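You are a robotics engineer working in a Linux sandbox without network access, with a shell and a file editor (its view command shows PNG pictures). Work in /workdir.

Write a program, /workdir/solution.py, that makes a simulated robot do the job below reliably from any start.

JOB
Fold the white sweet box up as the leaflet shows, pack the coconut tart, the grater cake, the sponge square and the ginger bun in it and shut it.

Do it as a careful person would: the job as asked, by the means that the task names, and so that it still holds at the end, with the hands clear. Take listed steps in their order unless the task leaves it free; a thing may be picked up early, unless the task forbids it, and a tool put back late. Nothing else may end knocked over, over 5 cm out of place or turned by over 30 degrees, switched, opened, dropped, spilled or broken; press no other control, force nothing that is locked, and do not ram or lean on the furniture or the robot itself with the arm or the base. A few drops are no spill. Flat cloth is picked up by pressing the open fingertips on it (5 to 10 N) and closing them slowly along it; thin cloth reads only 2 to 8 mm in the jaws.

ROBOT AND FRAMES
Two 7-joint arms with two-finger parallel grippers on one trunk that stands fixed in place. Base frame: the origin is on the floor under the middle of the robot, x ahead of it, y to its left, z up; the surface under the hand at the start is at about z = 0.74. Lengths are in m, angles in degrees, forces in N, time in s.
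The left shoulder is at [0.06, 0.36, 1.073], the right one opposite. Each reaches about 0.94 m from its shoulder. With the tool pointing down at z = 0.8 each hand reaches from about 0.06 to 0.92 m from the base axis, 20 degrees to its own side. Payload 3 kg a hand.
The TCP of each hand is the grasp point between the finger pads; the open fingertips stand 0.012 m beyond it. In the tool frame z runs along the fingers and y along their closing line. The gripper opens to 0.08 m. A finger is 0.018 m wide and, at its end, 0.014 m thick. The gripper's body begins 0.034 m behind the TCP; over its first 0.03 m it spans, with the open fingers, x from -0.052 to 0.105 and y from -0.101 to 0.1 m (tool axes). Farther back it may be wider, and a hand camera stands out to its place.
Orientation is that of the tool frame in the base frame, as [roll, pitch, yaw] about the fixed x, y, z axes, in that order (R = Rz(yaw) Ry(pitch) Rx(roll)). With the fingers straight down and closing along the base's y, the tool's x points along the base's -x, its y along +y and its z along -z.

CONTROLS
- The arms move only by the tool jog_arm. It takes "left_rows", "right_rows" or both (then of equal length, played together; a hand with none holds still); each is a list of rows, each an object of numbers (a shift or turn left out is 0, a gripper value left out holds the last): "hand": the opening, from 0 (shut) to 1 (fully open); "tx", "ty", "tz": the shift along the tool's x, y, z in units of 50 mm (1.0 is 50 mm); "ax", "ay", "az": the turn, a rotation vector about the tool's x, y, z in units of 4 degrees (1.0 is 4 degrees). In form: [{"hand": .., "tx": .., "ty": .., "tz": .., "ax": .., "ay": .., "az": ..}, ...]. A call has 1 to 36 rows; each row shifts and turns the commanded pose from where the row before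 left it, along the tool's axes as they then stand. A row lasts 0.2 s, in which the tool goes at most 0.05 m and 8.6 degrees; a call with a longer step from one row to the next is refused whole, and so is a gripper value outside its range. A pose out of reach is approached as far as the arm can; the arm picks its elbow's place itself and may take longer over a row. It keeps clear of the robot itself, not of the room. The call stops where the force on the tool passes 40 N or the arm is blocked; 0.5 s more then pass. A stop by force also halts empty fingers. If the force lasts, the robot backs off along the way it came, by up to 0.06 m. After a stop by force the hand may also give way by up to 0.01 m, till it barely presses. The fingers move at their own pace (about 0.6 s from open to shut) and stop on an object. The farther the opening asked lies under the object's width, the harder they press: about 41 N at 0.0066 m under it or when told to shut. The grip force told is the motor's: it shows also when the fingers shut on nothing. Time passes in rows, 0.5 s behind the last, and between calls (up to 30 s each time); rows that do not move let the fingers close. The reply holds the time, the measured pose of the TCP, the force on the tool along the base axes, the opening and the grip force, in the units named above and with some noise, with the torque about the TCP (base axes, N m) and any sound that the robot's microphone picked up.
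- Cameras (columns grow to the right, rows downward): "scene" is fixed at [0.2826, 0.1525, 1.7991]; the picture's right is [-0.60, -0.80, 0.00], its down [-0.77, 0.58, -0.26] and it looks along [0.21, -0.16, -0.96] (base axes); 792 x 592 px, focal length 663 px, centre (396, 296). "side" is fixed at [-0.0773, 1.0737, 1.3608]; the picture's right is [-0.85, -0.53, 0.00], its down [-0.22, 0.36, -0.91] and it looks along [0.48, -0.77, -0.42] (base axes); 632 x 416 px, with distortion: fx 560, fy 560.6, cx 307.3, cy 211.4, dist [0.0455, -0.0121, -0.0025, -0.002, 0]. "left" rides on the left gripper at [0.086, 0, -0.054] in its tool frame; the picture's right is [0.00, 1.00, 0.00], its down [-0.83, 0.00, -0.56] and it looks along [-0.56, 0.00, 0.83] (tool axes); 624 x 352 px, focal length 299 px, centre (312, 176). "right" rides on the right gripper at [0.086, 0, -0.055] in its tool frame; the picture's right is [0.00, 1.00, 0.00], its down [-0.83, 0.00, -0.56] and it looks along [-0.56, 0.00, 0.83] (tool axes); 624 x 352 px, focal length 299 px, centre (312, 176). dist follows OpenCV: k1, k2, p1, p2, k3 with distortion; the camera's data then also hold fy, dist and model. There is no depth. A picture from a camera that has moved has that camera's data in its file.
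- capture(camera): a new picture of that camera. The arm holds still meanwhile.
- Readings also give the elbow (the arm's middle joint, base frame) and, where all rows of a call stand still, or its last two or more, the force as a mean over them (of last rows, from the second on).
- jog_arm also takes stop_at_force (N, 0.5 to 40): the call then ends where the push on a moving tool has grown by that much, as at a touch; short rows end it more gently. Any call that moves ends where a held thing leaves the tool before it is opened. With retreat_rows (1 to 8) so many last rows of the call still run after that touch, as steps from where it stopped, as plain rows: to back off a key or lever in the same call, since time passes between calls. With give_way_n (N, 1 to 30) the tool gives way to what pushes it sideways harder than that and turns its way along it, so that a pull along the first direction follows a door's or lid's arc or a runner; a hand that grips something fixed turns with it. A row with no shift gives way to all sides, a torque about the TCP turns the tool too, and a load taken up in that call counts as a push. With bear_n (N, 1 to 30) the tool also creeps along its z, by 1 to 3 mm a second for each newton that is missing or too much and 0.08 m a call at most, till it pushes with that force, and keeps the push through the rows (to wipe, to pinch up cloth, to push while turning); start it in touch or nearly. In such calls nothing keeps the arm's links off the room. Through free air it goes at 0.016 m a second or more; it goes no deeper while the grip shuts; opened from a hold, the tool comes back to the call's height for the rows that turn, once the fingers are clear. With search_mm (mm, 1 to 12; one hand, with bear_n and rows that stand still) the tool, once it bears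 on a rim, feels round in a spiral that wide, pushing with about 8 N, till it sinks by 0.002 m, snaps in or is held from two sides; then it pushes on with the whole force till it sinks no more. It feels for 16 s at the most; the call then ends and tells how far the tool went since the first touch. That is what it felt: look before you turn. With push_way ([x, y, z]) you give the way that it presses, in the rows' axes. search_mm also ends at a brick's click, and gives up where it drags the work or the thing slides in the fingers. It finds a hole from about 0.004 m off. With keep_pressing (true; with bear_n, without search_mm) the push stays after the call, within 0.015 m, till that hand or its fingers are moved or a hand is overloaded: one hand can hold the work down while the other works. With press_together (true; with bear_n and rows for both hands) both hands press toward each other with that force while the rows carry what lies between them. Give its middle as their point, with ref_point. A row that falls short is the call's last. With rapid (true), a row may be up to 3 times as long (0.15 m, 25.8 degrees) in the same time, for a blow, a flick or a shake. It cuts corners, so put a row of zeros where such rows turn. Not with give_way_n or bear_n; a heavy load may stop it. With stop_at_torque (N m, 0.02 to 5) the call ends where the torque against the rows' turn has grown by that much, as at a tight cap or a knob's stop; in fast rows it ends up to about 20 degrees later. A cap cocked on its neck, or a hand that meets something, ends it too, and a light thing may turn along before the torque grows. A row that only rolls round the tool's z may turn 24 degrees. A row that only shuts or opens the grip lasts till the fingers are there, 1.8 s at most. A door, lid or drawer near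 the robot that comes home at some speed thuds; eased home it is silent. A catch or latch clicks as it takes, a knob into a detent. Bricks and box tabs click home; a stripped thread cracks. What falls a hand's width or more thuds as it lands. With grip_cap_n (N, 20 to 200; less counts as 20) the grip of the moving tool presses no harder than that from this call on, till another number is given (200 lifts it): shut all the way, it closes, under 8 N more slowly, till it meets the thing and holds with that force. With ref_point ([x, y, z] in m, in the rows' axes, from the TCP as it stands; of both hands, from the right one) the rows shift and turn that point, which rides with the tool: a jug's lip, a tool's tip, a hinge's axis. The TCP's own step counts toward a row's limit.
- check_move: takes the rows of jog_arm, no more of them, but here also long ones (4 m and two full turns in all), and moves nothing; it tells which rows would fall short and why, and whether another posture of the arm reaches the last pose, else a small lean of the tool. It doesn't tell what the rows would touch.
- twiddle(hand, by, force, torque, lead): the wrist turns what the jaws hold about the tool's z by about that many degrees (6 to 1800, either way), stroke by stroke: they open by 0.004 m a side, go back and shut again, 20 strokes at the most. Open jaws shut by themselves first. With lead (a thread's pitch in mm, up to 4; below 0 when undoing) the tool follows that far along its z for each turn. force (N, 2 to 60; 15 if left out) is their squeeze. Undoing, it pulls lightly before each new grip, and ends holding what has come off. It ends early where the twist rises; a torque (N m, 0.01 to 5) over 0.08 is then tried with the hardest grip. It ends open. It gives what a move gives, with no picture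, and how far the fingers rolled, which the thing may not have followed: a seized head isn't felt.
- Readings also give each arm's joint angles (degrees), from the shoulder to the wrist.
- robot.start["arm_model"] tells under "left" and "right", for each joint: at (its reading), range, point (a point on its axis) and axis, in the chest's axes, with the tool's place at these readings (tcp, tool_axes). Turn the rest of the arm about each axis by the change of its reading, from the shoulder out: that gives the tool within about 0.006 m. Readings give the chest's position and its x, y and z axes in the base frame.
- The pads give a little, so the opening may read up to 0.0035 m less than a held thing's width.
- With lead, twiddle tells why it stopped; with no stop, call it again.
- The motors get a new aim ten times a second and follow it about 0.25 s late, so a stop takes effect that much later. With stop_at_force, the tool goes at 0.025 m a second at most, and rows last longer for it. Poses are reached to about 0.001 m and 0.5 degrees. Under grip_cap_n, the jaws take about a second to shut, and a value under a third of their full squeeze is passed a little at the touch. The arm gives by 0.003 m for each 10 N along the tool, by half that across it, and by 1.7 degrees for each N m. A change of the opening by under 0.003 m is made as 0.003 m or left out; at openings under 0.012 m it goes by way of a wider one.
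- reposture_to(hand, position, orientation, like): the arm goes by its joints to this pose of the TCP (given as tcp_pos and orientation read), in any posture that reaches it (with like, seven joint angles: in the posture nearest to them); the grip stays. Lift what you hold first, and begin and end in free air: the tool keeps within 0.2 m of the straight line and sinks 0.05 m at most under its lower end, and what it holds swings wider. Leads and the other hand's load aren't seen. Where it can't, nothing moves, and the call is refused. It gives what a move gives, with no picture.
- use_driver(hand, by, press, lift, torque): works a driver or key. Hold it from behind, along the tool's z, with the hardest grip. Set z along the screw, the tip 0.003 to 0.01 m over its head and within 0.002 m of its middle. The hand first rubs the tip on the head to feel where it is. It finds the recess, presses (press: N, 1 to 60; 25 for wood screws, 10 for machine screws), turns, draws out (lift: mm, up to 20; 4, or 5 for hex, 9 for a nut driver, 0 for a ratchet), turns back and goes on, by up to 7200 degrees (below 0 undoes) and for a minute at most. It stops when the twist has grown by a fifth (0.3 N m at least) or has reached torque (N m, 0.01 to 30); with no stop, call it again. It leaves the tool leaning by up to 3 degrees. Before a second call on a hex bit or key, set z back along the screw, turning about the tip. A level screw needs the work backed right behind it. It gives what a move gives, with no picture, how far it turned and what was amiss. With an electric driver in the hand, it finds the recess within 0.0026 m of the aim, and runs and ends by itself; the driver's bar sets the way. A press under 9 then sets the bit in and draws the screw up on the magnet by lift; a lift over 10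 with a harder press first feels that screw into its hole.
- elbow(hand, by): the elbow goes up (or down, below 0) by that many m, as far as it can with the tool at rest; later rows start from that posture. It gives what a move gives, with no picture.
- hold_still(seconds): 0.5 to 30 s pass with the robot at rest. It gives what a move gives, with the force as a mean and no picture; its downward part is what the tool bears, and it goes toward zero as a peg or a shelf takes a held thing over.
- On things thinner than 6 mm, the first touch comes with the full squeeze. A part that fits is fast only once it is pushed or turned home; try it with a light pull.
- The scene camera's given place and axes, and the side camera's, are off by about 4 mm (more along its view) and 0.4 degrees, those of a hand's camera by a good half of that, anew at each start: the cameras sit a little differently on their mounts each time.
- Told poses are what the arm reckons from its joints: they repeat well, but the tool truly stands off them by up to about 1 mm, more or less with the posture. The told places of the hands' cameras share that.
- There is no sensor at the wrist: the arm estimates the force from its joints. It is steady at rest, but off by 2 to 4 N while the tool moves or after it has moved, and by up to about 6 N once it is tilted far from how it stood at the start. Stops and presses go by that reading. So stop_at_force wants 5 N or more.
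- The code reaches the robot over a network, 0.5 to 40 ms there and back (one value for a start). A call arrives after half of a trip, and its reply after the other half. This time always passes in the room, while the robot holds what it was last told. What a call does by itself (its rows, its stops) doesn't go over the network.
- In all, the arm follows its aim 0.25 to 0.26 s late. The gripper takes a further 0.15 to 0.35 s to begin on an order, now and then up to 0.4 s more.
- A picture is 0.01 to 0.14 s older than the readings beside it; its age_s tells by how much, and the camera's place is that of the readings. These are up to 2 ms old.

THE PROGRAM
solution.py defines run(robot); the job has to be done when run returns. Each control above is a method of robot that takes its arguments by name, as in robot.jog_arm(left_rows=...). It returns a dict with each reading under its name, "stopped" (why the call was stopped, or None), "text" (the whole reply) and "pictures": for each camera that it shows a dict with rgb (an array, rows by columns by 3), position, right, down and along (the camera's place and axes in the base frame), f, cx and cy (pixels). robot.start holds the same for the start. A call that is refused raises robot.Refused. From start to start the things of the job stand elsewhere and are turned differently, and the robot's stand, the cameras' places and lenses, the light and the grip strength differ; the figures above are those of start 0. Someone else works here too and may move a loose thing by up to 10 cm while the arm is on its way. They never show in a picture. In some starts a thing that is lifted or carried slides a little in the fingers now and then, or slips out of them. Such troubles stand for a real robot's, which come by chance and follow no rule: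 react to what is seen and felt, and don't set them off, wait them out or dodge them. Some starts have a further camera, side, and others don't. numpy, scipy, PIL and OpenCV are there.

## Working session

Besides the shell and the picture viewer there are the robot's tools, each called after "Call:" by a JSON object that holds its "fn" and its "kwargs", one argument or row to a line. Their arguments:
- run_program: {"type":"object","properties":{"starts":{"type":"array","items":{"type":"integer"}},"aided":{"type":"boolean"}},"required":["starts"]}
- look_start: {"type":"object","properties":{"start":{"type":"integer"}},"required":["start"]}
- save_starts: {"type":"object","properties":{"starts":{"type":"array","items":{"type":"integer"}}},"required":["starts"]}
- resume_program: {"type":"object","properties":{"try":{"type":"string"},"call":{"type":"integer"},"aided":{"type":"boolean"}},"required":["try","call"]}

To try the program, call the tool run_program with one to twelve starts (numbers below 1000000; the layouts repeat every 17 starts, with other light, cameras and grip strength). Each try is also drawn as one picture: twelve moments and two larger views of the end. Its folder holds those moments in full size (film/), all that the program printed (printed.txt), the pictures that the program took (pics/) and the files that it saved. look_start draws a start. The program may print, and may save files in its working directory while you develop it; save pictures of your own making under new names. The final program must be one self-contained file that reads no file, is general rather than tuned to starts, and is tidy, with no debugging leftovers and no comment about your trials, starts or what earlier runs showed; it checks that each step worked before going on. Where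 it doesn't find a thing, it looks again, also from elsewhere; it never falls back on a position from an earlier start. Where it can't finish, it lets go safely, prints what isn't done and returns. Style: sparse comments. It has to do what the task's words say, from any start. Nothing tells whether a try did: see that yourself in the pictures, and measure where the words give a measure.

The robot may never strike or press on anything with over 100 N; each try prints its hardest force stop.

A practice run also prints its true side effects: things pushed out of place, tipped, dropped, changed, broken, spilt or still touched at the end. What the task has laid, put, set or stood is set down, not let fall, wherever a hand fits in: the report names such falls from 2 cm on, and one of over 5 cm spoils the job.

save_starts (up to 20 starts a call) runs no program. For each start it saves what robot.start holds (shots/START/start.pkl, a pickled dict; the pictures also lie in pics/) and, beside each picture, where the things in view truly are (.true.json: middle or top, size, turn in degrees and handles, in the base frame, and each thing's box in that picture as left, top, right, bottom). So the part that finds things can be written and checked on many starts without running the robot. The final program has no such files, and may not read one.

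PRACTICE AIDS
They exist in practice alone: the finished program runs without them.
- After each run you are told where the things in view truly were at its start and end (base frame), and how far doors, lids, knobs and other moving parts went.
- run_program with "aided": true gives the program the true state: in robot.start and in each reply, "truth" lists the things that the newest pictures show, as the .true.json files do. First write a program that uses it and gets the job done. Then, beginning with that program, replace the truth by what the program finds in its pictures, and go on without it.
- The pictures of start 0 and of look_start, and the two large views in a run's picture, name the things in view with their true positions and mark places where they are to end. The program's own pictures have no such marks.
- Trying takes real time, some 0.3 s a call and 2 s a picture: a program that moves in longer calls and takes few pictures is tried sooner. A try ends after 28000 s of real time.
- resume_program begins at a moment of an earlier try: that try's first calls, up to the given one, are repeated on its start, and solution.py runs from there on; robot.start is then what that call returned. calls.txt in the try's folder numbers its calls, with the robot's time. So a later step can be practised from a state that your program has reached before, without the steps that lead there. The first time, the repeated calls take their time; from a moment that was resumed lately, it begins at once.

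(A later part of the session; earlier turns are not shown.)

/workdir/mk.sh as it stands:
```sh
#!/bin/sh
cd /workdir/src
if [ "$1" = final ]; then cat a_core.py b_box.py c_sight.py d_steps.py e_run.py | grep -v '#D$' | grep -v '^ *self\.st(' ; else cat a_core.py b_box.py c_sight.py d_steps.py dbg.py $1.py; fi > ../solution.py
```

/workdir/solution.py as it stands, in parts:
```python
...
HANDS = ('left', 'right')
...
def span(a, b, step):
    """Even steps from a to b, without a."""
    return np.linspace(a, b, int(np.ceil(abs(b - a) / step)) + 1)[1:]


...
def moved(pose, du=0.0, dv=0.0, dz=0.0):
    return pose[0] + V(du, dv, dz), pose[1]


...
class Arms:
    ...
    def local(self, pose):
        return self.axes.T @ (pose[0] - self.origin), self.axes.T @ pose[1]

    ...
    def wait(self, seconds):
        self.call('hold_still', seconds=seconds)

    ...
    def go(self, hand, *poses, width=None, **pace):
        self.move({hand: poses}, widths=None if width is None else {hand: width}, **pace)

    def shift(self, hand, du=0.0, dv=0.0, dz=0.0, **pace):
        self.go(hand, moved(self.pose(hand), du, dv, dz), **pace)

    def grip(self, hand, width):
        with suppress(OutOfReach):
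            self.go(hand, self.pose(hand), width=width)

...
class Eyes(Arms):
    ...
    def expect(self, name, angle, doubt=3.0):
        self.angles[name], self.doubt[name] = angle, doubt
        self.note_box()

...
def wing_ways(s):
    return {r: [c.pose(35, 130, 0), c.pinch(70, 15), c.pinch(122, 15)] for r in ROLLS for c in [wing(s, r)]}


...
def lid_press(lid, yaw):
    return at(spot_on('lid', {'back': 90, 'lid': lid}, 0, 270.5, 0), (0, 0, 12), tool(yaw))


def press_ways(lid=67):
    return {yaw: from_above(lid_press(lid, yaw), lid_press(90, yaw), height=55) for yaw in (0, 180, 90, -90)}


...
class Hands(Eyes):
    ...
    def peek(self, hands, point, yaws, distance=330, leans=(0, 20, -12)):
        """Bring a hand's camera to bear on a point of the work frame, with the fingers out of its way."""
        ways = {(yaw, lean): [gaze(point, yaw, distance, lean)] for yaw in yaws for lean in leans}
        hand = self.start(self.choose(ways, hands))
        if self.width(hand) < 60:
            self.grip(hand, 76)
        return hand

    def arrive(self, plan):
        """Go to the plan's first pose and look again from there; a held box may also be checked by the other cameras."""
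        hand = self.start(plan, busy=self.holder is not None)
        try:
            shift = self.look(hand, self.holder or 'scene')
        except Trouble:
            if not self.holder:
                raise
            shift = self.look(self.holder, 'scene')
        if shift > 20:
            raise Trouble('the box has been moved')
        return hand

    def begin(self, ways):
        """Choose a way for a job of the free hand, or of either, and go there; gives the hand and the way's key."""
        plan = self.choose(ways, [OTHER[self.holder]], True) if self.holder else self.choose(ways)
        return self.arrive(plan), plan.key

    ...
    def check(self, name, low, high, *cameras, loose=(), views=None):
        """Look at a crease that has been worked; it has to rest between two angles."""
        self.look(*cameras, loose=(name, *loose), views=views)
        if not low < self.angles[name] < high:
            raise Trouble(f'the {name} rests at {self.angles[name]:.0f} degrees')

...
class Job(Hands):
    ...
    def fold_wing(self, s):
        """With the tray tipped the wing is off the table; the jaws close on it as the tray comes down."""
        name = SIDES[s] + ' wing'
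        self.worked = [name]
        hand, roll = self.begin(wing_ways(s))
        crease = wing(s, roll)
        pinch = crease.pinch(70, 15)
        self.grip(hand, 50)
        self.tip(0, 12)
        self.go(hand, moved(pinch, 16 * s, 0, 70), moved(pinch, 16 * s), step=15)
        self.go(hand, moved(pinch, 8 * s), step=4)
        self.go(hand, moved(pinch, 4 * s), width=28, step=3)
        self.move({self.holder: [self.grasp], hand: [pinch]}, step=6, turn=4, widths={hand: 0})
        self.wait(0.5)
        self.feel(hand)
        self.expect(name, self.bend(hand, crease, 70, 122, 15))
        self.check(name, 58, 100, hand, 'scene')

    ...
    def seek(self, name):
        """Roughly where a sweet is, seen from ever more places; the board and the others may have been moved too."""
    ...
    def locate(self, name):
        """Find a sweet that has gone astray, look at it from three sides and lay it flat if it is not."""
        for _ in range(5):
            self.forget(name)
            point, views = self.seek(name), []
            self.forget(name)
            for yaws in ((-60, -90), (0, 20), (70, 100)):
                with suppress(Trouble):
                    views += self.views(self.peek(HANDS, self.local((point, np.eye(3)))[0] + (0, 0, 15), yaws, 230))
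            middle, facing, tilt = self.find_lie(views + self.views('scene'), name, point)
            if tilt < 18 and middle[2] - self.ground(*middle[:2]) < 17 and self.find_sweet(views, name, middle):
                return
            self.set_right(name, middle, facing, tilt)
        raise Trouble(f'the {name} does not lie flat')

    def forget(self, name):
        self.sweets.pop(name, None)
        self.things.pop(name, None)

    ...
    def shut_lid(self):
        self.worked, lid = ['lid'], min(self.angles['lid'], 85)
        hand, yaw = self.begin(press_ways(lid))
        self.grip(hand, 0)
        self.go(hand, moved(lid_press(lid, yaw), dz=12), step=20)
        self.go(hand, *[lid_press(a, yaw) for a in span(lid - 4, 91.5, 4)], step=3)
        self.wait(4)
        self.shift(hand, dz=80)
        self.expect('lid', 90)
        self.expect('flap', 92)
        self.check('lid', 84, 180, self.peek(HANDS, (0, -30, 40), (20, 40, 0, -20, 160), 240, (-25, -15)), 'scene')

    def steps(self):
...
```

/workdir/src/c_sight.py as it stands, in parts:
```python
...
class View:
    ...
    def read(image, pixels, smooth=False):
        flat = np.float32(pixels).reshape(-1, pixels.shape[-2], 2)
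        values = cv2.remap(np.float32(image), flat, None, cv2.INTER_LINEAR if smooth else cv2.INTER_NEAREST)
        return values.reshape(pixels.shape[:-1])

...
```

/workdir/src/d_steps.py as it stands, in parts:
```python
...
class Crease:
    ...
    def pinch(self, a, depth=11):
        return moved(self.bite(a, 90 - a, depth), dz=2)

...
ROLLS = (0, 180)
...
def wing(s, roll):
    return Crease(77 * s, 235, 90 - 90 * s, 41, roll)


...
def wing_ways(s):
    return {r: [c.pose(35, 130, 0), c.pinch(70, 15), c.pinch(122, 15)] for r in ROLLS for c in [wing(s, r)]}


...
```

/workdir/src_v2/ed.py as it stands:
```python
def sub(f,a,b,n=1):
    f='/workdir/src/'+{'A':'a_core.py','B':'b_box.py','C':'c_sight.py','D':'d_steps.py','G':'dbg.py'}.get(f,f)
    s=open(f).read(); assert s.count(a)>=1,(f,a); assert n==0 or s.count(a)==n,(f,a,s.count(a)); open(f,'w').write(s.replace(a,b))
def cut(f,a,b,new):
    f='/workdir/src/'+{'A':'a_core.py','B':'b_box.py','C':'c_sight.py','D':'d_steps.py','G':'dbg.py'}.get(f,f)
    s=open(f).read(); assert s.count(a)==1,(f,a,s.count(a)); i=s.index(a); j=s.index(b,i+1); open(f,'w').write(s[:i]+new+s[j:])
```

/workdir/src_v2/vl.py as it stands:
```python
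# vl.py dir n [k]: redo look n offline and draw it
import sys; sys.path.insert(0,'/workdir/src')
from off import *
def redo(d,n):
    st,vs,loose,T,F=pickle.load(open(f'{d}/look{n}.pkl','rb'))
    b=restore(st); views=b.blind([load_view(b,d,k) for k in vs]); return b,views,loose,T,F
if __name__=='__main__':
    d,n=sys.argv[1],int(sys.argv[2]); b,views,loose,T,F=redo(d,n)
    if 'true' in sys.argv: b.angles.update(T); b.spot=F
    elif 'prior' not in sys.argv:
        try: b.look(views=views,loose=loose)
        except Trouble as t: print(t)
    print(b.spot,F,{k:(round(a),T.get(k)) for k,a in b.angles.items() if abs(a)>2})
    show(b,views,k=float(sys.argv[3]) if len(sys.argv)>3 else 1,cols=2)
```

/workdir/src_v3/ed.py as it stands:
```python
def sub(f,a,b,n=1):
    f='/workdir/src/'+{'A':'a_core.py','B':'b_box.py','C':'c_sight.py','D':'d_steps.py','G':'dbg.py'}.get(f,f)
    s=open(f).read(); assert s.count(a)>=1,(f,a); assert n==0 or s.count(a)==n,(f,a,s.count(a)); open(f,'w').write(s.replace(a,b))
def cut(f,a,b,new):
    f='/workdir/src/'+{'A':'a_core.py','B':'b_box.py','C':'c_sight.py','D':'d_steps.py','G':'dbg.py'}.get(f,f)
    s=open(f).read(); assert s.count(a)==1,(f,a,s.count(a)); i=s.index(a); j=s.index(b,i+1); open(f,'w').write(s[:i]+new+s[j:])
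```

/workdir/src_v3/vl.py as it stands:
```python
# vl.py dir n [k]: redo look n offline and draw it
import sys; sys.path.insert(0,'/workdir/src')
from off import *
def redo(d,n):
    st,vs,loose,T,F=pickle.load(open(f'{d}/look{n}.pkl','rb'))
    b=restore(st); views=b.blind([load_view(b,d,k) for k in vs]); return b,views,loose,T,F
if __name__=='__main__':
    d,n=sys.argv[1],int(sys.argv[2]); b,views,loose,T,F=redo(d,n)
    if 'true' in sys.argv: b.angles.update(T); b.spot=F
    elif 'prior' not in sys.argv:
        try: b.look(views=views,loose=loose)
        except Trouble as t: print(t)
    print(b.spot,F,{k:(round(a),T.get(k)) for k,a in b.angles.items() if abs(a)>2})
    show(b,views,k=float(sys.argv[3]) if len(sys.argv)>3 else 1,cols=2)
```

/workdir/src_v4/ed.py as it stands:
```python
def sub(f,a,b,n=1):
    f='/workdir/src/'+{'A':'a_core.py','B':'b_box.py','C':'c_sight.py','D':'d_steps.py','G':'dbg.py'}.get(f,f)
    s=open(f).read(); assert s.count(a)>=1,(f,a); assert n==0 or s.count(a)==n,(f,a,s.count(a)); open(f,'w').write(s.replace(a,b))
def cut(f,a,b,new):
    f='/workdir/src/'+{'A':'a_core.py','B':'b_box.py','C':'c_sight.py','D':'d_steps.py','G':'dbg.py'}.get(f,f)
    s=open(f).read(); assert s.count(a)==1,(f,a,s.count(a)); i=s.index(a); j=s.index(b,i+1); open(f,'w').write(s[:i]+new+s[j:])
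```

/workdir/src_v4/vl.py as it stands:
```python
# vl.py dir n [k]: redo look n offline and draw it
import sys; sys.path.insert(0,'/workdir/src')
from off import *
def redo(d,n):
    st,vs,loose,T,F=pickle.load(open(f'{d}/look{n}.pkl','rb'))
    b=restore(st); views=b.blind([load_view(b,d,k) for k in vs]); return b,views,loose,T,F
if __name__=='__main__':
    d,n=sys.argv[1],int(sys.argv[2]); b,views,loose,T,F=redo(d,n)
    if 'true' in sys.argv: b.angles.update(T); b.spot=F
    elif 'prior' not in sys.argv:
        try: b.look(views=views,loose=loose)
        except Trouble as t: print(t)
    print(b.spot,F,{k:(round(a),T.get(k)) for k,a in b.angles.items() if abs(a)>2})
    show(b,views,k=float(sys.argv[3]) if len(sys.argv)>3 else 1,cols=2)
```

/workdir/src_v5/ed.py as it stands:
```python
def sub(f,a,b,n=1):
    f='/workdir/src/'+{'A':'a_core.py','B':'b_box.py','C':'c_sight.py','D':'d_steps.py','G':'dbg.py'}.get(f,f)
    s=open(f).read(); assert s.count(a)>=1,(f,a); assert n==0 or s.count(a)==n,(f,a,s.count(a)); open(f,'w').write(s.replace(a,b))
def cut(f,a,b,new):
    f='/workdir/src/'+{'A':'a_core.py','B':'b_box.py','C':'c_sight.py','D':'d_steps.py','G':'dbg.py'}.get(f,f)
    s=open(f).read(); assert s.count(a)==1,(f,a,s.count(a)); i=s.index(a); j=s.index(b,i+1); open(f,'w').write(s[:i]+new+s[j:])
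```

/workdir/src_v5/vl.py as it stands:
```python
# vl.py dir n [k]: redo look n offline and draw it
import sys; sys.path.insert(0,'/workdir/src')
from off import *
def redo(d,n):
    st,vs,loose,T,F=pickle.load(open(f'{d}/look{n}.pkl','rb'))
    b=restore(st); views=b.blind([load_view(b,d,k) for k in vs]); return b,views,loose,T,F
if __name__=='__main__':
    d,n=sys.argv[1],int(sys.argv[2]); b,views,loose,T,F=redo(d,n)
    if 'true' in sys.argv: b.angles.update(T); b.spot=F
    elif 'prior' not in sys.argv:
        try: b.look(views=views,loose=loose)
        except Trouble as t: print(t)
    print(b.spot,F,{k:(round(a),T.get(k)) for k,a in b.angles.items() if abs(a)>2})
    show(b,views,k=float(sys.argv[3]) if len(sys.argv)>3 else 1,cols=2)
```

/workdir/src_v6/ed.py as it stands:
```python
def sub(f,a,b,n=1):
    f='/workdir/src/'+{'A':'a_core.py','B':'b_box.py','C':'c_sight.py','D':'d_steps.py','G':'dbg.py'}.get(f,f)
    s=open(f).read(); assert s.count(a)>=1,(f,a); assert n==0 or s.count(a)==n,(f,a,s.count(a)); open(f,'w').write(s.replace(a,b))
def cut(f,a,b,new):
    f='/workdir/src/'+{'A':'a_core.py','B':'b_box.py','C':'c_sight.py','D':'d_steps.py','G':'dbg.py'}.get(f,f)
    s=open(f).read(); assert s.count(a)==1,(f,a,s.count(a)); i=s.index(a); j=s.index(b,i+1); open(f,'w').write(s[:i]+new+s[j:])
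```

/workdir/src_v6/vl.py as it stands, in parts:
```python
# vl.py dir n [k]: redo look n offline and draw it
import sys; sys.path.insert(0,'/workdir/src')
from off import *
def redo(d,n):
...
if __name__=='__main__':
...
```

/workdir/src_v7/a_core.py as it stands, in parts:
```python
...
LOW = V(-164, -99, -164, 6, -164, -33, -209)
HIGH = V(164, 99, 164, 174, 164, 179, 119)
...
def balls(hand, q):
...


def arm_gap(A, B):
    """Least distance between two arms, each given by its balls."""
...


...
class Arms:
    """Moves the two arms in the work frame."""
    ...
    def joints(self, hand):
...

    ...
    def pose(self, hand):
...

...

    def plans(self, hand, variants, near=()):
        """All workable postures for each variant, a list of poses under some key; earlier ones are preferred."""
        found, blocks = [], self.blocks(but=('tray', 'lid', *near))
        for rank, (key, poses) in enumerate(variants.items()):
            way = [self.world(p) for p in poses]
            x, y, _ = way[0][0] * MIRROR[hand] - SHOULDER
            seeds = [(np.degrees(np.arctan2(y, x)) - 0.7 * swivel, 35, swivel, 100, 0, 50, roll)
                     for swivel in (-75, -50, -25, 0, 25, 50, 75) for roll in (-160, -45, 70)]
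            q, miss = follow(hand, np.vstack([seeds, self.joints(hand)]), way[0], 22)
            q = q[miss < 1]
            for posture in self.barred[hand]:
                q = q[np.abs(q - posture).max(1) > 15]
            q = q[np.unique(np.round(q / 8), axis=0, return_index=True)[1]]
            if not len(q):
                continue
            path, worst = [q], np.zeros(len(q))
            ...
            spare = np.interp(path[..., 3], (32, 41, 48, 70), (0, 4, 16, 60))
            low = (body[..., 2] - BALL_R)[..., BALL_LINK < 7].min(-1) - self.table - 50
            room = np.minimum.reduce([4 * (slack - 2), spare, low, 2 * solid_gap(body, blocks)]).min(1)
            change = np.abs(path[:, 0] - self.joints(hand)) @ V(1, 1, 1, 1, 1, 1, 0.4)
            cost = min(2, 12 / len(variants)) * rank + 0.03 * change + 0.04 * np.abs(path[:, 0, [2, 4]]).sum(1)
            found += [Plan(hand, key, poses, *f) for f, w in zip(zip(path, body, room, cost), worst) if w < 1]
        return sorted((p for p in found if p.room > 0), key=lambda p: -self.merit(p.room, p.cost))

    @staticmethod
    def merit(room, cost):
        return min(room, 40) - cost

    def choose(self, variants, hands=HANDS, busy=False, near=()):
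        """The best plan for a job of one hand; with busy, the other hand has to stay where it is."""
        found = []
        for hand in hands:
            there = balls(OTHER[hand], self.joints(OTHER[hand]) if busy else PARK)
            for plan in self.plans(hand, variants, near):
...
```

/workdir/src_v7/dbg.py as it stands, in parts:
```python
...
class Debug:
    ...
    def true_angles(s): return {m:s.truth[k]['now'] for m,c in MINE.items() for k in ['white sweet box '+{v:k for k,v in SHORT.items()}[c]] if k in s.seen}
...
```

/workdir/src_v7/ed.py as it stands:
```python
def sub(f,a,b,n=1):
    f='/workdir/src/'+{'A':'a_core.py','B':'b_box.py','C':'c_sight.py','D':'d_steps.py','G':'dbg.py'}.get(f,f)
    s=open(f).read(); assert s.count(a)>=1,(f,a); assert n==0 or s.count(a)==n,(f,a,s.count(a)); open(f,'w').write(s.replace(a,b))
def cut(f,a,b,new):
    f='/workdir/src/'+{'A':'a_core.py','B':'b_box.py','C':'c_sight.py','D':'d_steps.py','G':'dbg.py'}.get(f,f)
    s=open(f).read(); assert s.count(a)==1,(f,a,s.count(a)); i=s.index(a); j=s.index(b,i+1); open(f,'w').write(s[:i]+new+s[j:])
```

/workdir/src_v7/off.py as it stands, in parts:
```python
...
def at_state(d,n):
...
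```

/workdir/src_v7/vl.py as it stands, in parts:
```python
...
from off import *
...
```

```bash
cd /workdir && sed -n 34,86p src/d_steps.py; sed -n '/^def follow/,/^def /p' src/a_core.py; cat > /tmp/w.py <<'E'
import sys; sys.path.insert(0,'/workdir/src')
from off import *
d='runs/174_start10218'
for n in (465,518,552):
    b=at_state(d,n); print(n,b.spot,b.joints('right'))
    there=balls('right',b.joints('right'))
    for p in b.plans('left',wing_ways(-1))[:8]:
        path=p.path; slack=np.minimum(path-LOW,HIGH-path)
        print('  ',p.key,round(p.room),'gap',round(arm_gap(p.body,there).min()-10),'slack',slack.min().round(),slack.min(0).argmin(),'q',path[0].round(),path[-1].round())
E
python /tmp/w.py
```

```text
class Crease:
    """A crease on the table at (u, v), whose panel lies toward yaw when flat; roll turns the hand round."""

    def __init__(self, u, v, yaw, length, roll=0):
        self.point, self.axes, self.length, self.roll = V(u, v, 1.5), Rz(yaw), length, roll

    def pose(self, out, up, lean, across=0.0, depth=12.0):
        """The jaws close across the crease; (out, up) is where the point (across, depth) of the tool goes."""
        lean = Ry(lean)
        p = V(out, 0, up) - lean @ V(across, 0, -depth)
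        return self.point + self.axes @ p, self.axes @ lean @ tool(-90, 0, self.roll)

    def pad(self, a, squeeze):
        """The outer pad of the open jaws pressing on the panel's edge."""
        return self.pose(self.length * cosd(a) + 1.5 * sind(a) - squeeze, self.length * sind(a) - 3.5, 3, 37)

    def bite(self, a, lean, depth):
        """The panel's edge between the jaws, which need not lie along it."""
        slant = abs(90 - lean - a)
        r = self.length - (depth + 3 * sind(slant)) / cosd(slant) / 2
        return self.pose(r * cosd(a), r * sind(a), lean, 0, 12 - depth / 2)

    def pinch(self, a, depth=11):
        return moved(self.bite(a, 90 - a, depth), dz=2)

    def lay(self, a, lean, push, width, r):
        """The outer fingertip on the back of a panel that is bent far over."""
        return self.pose(r * cosd(a) + 1.5 * sind(a), r * sind(a) - 1.5 * cosd(a) - push, lean, width / 2)


ROLLS = (0, 180)


def side(s, roll, v=0):
    return Crease(81.5 * s, v, 90 - 90 * s, 48.5, roll)


def front_end(roll):
    return Crease(0, -135.5, -90, 52.5, roll)


def front_wall(roll, v, z, across=0.0, lean=0.0):
    return Crease(0, 0, -90, 0, roll).pose(-v, z - 1.5, lean, across)


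def flap(roll):
    return Crease(0, 298, 90, 40, roll)


def wing(s, roll):
    return Crease(77 * s, 235, 90 - 90 * s, 41, roll)


def follow(hand, q, pose, rounds):
    """Least joint change from each posture in q to the pose, and how far each ends from it."""
    p, R = mirrored(hand, pose)
    for _ in range(rounds):
        F = frames(q)
        axes, tcp = F[:, :7, :3, 2] * SIGN[:, None], F[:, 7:, :3, 3]
        miss = np.hstack([(p - tcp[:, 0]) / 200,
                          Rotation.from_matrix(R @ F[:, 7, :3, :3].transpose(0, 2, 1)).as_rotvec()])
        J = np.concatenate([np.cross(axes, tcp - F[:, :7, :3, 3]) / 200, axes], 2)
        dq = (J @ np.linalg.solve(J.transpose(0, 2, 1) @ J + 1e-4 * np.eye(6), miss[..., None]))[..., 0]
        dq *= np.minimum(1, 0.4 / (np.abs(dq).max(1, keepdims=True) + 1e-9))
        q = np.clip(q + np.degrees(dq), LOW, HIGH)
    return q, 200 * np.linalg.norm(miss, axis=1)


def balls(hand, q):
465 [512.1 263.2  14.4] [  44.9   52.7    5.    82.4   -5.3   44.8 -142.6]
518 [510.2 264.6  14.4] [  48.3   52.4    1.    82.7   -1.    44.5 -145. ]
552 [511.4 264.9  14.3] [  47.9   52.8    1.5   82.1   -1.5   45.  -144.6]
   0 15 gap 51 slack 6.0 3 q [ 103.   43. -107.  168.   62.   48.   43.] [ 44.  42. -56. 137.  39.  61.  57.]
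```

```bash
cd /workdir && cat > /tmp/w.py <<'E'
import sys; sys.path.insert(0,'/workdir/src')
import off
from off import *
d='runs/174_start10218'
src=open('src/a_core.py').read()
import textwrap,re
body=src[src.index('    def plans('):src.index('    @staticmethod\n    def merit')]
def variant(sw):
    ns={}; exec(textwrap.dedent(body.replace('(-75, -50, -25, 0, 25, 50, 75)',sw)),off.__dict__,ns); return ns['plans']
for sw in ('(-75, -50, -25, 0, 25, 50, 75)','(-100, -75, -50, -25, 0, 25, 50, 75, 100)'):
  Arms.plans=variant(sw)
  for first in ((35,130,0),(20,110,0),(0,110,0),(20,130,15),(20,130,-15)):
    out=[]
    for n in (465,518,552):
      b=at_state(d,n); there=balls('right',b.joints('right'))
      ways={r:[c.pose(*first),c.pinch(70,15),c.pinch(122,15)] for r in ROLLS for c in [wing(-1,r)]}
      P=b.plans('left',ways)
      out.append((len(P),round(max([min(p.room,arm_gap(p.body,there).min()-10) for p in P],default=0))))
    print(sw[:5],first,out)
E
python /tmp/w.py
```

```text
(-75, (35, 130, 0) [(0, 0), (0, 0), (1, 15)]
(-75, (20, 110, 0) [(1, 26), (1, 25), (1, 26)]
(-75, (0, 110, 0) [(1, 35), (1, 35), (1, 36)]
(-75, (20, 130, 15) [(0, 0), (0, 0), (0, 0)]
(-75, (20, 130, -15) [(0, 0), (0, 0), (0, 0)]
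(-100 (35, 130, 0) [(1, 19), (1, 18), (2, 19)]
(-100 (20, 110, 0) [(2, 27), (2, 25), (2, 27)]
(-100 (0, 110, 0) [(2, 35), (2, 35), (2, 36)]
(-100 (20, 130, 15) [(1, 0), (0, 0), (1, 1)]
(-100 (20, 130, -15) [(1, 6), (1, -2), (1, -1)]
```

```bash
cd /workdir && PYTHONPATH=src python - <<'E'
from ed import *
sub('D',"""    return {r: [c.pose(35, 130, 0), c.pinch(70, 15), c.pinch(122, 15)] for r in ROLLS for c in [wing(s, r)]}
""","""    return {(r, out): [c.pose(out, up, 0), c.pinch(70, 15), c.pinch(122, 15)]
            for out, up in ((35, 130), (0, 110)) for r in ROLLS for c in [wing(s, r)]}
""")
sub('D',"hand, roll = self.begin(wing_ways(s))","hand, (roll, _) = self.begin(wing_ways(s))")
sub('D','''    def arrive(self, plan):
''','''    def peeks(self, point, sides, *stance):
        """Pictures of a point from those of some sides, each a choice of yaws, that a hand can reach."""
        views = []
        for yaws in sides:
            with suppress(Trouble):
                views += self.views(self.peek(HANDS, point, yaws, *stance))
        return views

    def arrive(self, plan):
''')
sub('D',"""            point, views = self.seek(name), []
            self.forget(name)
            for yaws in ((-60, -90), (0, 20), (70, 100)):
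                with suppress(Trouble):
                    views += self.views(self.peek(HANDS, self.local((point, np.eye(3)))[0] + (0, 0, 15), yaws, 230))
""","""            point = self.seek(name)
            self.forget(name)
            views = self.peeks(self.local((point, np.eye(3)))[0] + (0, 0, 15), ((-60, -90), (0, 20), (70, 100)), 230)
""")
sub('D',"""        self.check('lid', 84, 180, self.peek(HANDS, (0, -30, 40), (20, 40, 0, -20, 160), 240, (-25, -15)), 'scene')
""","""        views = self.peeks((0, -30, 40), ((-70, -50, -90), (20, 40, 0, -20, 160)), 240, (-25, -15))
        self.check('lid', 84, 180, views=views + self.views('scene'))
""")
E
./res.sh runs/174_start11720 757 && cat >> solution.py <<'E'
def prep(b):
    def test(top):
        b.worked, lid = ['lid'], min(b.angles['lid'], 85)
        hand, yaw = b.begin(press_ways(lid))
        b.grip(hand, 0)
        b.go(hand, moved(lid_press(lid, yaw), dz=12), step=20)
        b.go(hand, *[lid_press(a, yaw) for a in span(lid - 4, top, 4)], step=3)
        b.wait(4)
        b.shift(hand, dz=80)
        b.expect('lid', 90); b.expect('flap', 92)
        views = b.peeks((0, -30, 40), ((-70, -50, -90), (20, 40, 0, -20, 160)), 240, (-25, -15))
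        with suppress(Trouble): b.check('lid', 84, 180, views=views + b.views('scene'))
        b.angles['lid']=b.true_angles().get('lid',80)
    test(79); test(84)
E
```

```text
(no output)
```

Call:
{"fn": "resume_program", "kwargs": {
  "try": "174_start11720",
  "call": 757,
  "aided": true
}}

```text
start 11720: the program ran to its end; ended at 1081 s after 42 calls; force stops 0; side effects: none; picture: runs/175_start11720/film.png
truly, at the start (base frame, m): white sweet box middle [0.593, 0.156, 0.741], turned 24.0 degrees; coconut tart middle [0.559, -0.189, 0.762], turned -154.0 degrees; white sweet box inside top [0.592, 0.157, 0.743], turned 24.0 degrees; grater cake middle [0.594, -0.263, 0.762], turned -150.0 degrees; sponge square middle [0.63, -0.337, 0.762], turned -159.0 degrees; ginger bun middle [0.665, -0.411, 0.762], turned -154.0 degrees; white sweet box front wall middle [0.637, 0.054, 0.741], turned to -0.0 degrees (shut 90.0, open 0.0); white sweet box left side middle [0.496, 0.113, 0.741], turned to 0.0 degrees (shut 90.0, open 0.0); white sweet box wall top middle [0.648, 0.028, 0.741], turned to -0.0 degrees (shut 90.0, open 0.0); white sweet box left front ear middle [0.541, 0.01, 0.741], turned to -0.0 degrees (shut 90.0, open 0.0); white sweet box inner wall middle [0.659, 0.003, 0.741], turned to 0.0 degrees (shut 90.0, open 0.0); white sweet box right side middle [0.69, 0.198, 0.741], turned to 0.0 degrees (shut 90.0, open 0.0); white sweet box right front ear middle [0.735, 0.095, 0.741], turned to -0.0 degrees (shut 90.0, open 0.0); white sweet box back wall middle [0.548, 0.258, 0.741], turned to -0.0 degrees (shut 90.0, open 0.0); cooling board middle [0.612, -0.3, 0.746], turned -154.0 degrees; white sweet box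 left back ear middle [0.451, 0.215, 0.741], turned to 0.0 degrees (shut 90.0, open 0.0)
truly, at the end (base frame, m): white sweet box middle [0.565, 0.117, 0.741], turned 20.0 degrees; coconut tart middle [0.585, 0.163, 0.753], turned -69.0 degrees; white sweet box inside top [0.565, 0.118, 0.743], turned 20.0 degrees; grater cake middle [0.52, 0.139, 0.753], turned -25.0 degrees; sponge square middle [0.608, 0.097, 0.753], turned -25.0 degrees; ginger bun middle [0.545, 0.073, 0.753], turned -89.0 degrees; white sweet box left front ear middle [0.545, 0.02, 0.766], turned to 89.6 degrees (shut 90.0, open 0.0); white sweet box left lid wing middle [0.492, 0.091, 0.77], turned to 87.8 degrees (shut 90.0, open 0.0); white sweet box wall top middle [0.594, 0.038, 0.791], turned to 87.3 degrees (shut 90.0, open 0.0); white sweet box left side middle [0.488, 0.088, 0.766], turned to 89.3 degrees (shut 90.0, open 0.0); white sweet box lid flap middle [0.59, 0.048, 0.767], turned to 100.0 degrees (shut 90.0, open 0.0); white sweet box lid middle [0.564, 0.121, 0.789], turned to 90.8 degrees (shut 90.0, open 0.0); white sweet box inner wall middle [0.593, 0.042, 0.767], turned to 91.8 degrees (shut 90.0, open 0.0); white sweet box front wall middle [0.595, 0.035, 0.766], turned to 89.4 degrees (shut 90.0, open 0.0); white sweet box right front ear middle [0.643, 0.056, 0.766], turned to 89.6 degrees (shut 90.0, open 0.0); white sweet box left back ear middle [0.485, 0.176, 0.766], turned to 90.0 degrees (shut 90.0, open 0.0)
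truly, parts that move: white sweet box front wall turns from 90 (shut) to 0 (open) degrees: -0 at the start, -0.1 to 90.5 on the way, 89.4 at the end; white sweet box left side turns from 90 (shut) to 0 (open) degrees: 0 at the start, -0.1 to 148.9 on the way, 89.3 at the end; white sweet box wall top turns from 90 (shut) to 0 (open) degrees: -0 at the start, -0.1 to 101.5 on the way, 87.3 at the end; white sweet box left front ear turns from 90 (shut) to 0 (open) degrees: -0 at the start, -29.6 to 113.8 on the way, 89.6 at the end; white sweet box inner wall turns from 90 (shut) to 0 (open) degrees: 0 at the start, -3.9 to 101.9 on the way, 91.8 at the end; white sweet box right side turns from 90 (shut) to 0 (open) degrees: 0 at the start, -0.1 to 147.9 on the way, 89.3 at the end; white sweet box right front ear turns from 90 (shut) to 0 (open) degrees: -0 at the start, -27.3 to 114 on the way, 89.6 at the end; white sweet box back wall turns from 90 (shut) to 0 (open) degrees: -0 at the start, -1.2 to 90.5 on the way, 90.5 at the end
Done.
```

```bash
cd /workdir && cp dev/final_172.py solution.py; grep "look\|plan\|LOOK" runs/175_start11720/log.txt | cut -c1-150; n=$(ls runs/175_start11720/look*.pkl | tail -1 | sed 's/.*look//; s/.pkl//'); python src/vl.py runs/175_start11720 $n 1 >/dev/null; python -c "
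import cv2
im=cv2.imread('/tmp/m.png'); cv2.imwrite('/tmp/m.png',im[:352])"
```

```text
757 plan r 0 room 58
760 look rs d1 sh0.98 [565. 117.  20.] err[-0.4  0.1  0.1] RW=77(87) 0.5s
765 plan r (-70, -25) room 43
768 plan r (20, -25) room 60
771 look rrs d0 sh0.99 [565. 117.  20.] err[-0.2  0.1  0.2] LID=79(80)~0.4 FL=91(100) 0.5s
771 plan r 0 room 58
774 look rs d0 sh0.98 [565. 117.  20.] err[-0.3  0.1  0.2] FL=91(100) RW=77(87) 0.4s
779 plan r (-70, -15) room 43
782 plan r (20, -25) room 60
785 look rrs d1 sh0.99 [565. 117.  20.] err[-0.2 -0.3  0.1] LID=83(84)~0.4 FL=91(100) 0.5s
785 plan r 0 room 58
788 look rs d1 sh0.97 [564. 116.  20.] err[-0.6 -0.5  0.2] FL=91(100) RW=79(88) 0.4s
793 plan r (-70, -25) room 43
796 plan r (20, -25) room 60
799 look rrs d1 sh0.99 [565. 117.  20.] err[-0.1 -0.1  0.2] LID=87(91)~0.4 FL=92(100) 0.5s
```

View /tmp/m.png

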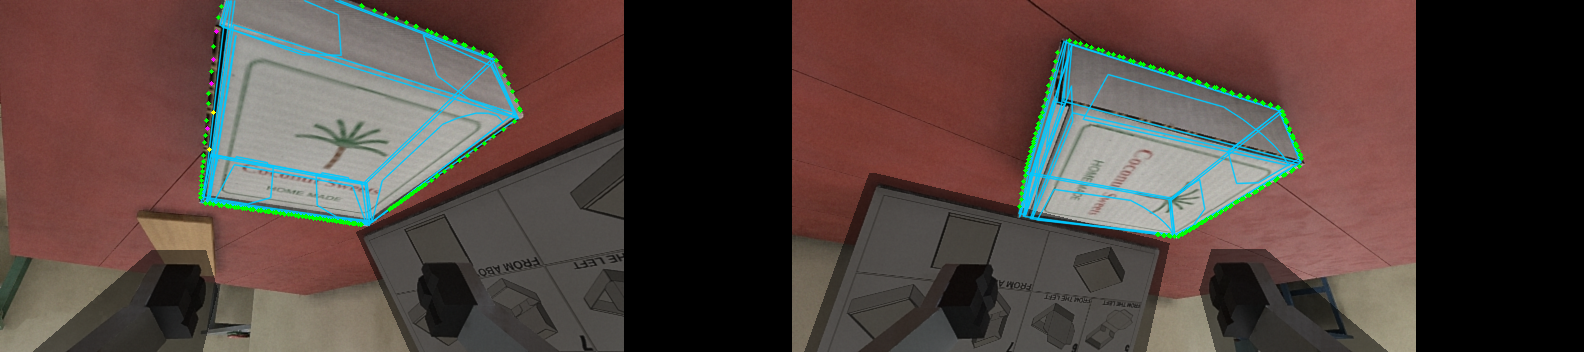

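```bash
cd /workdir && ./mk.sh t_all && echo TRIES=4 >> solution.py && python -c "import solution"; df -h /workdir | tail -1
```

```text
/dev/vda        252G   21G   62G  25% /
```

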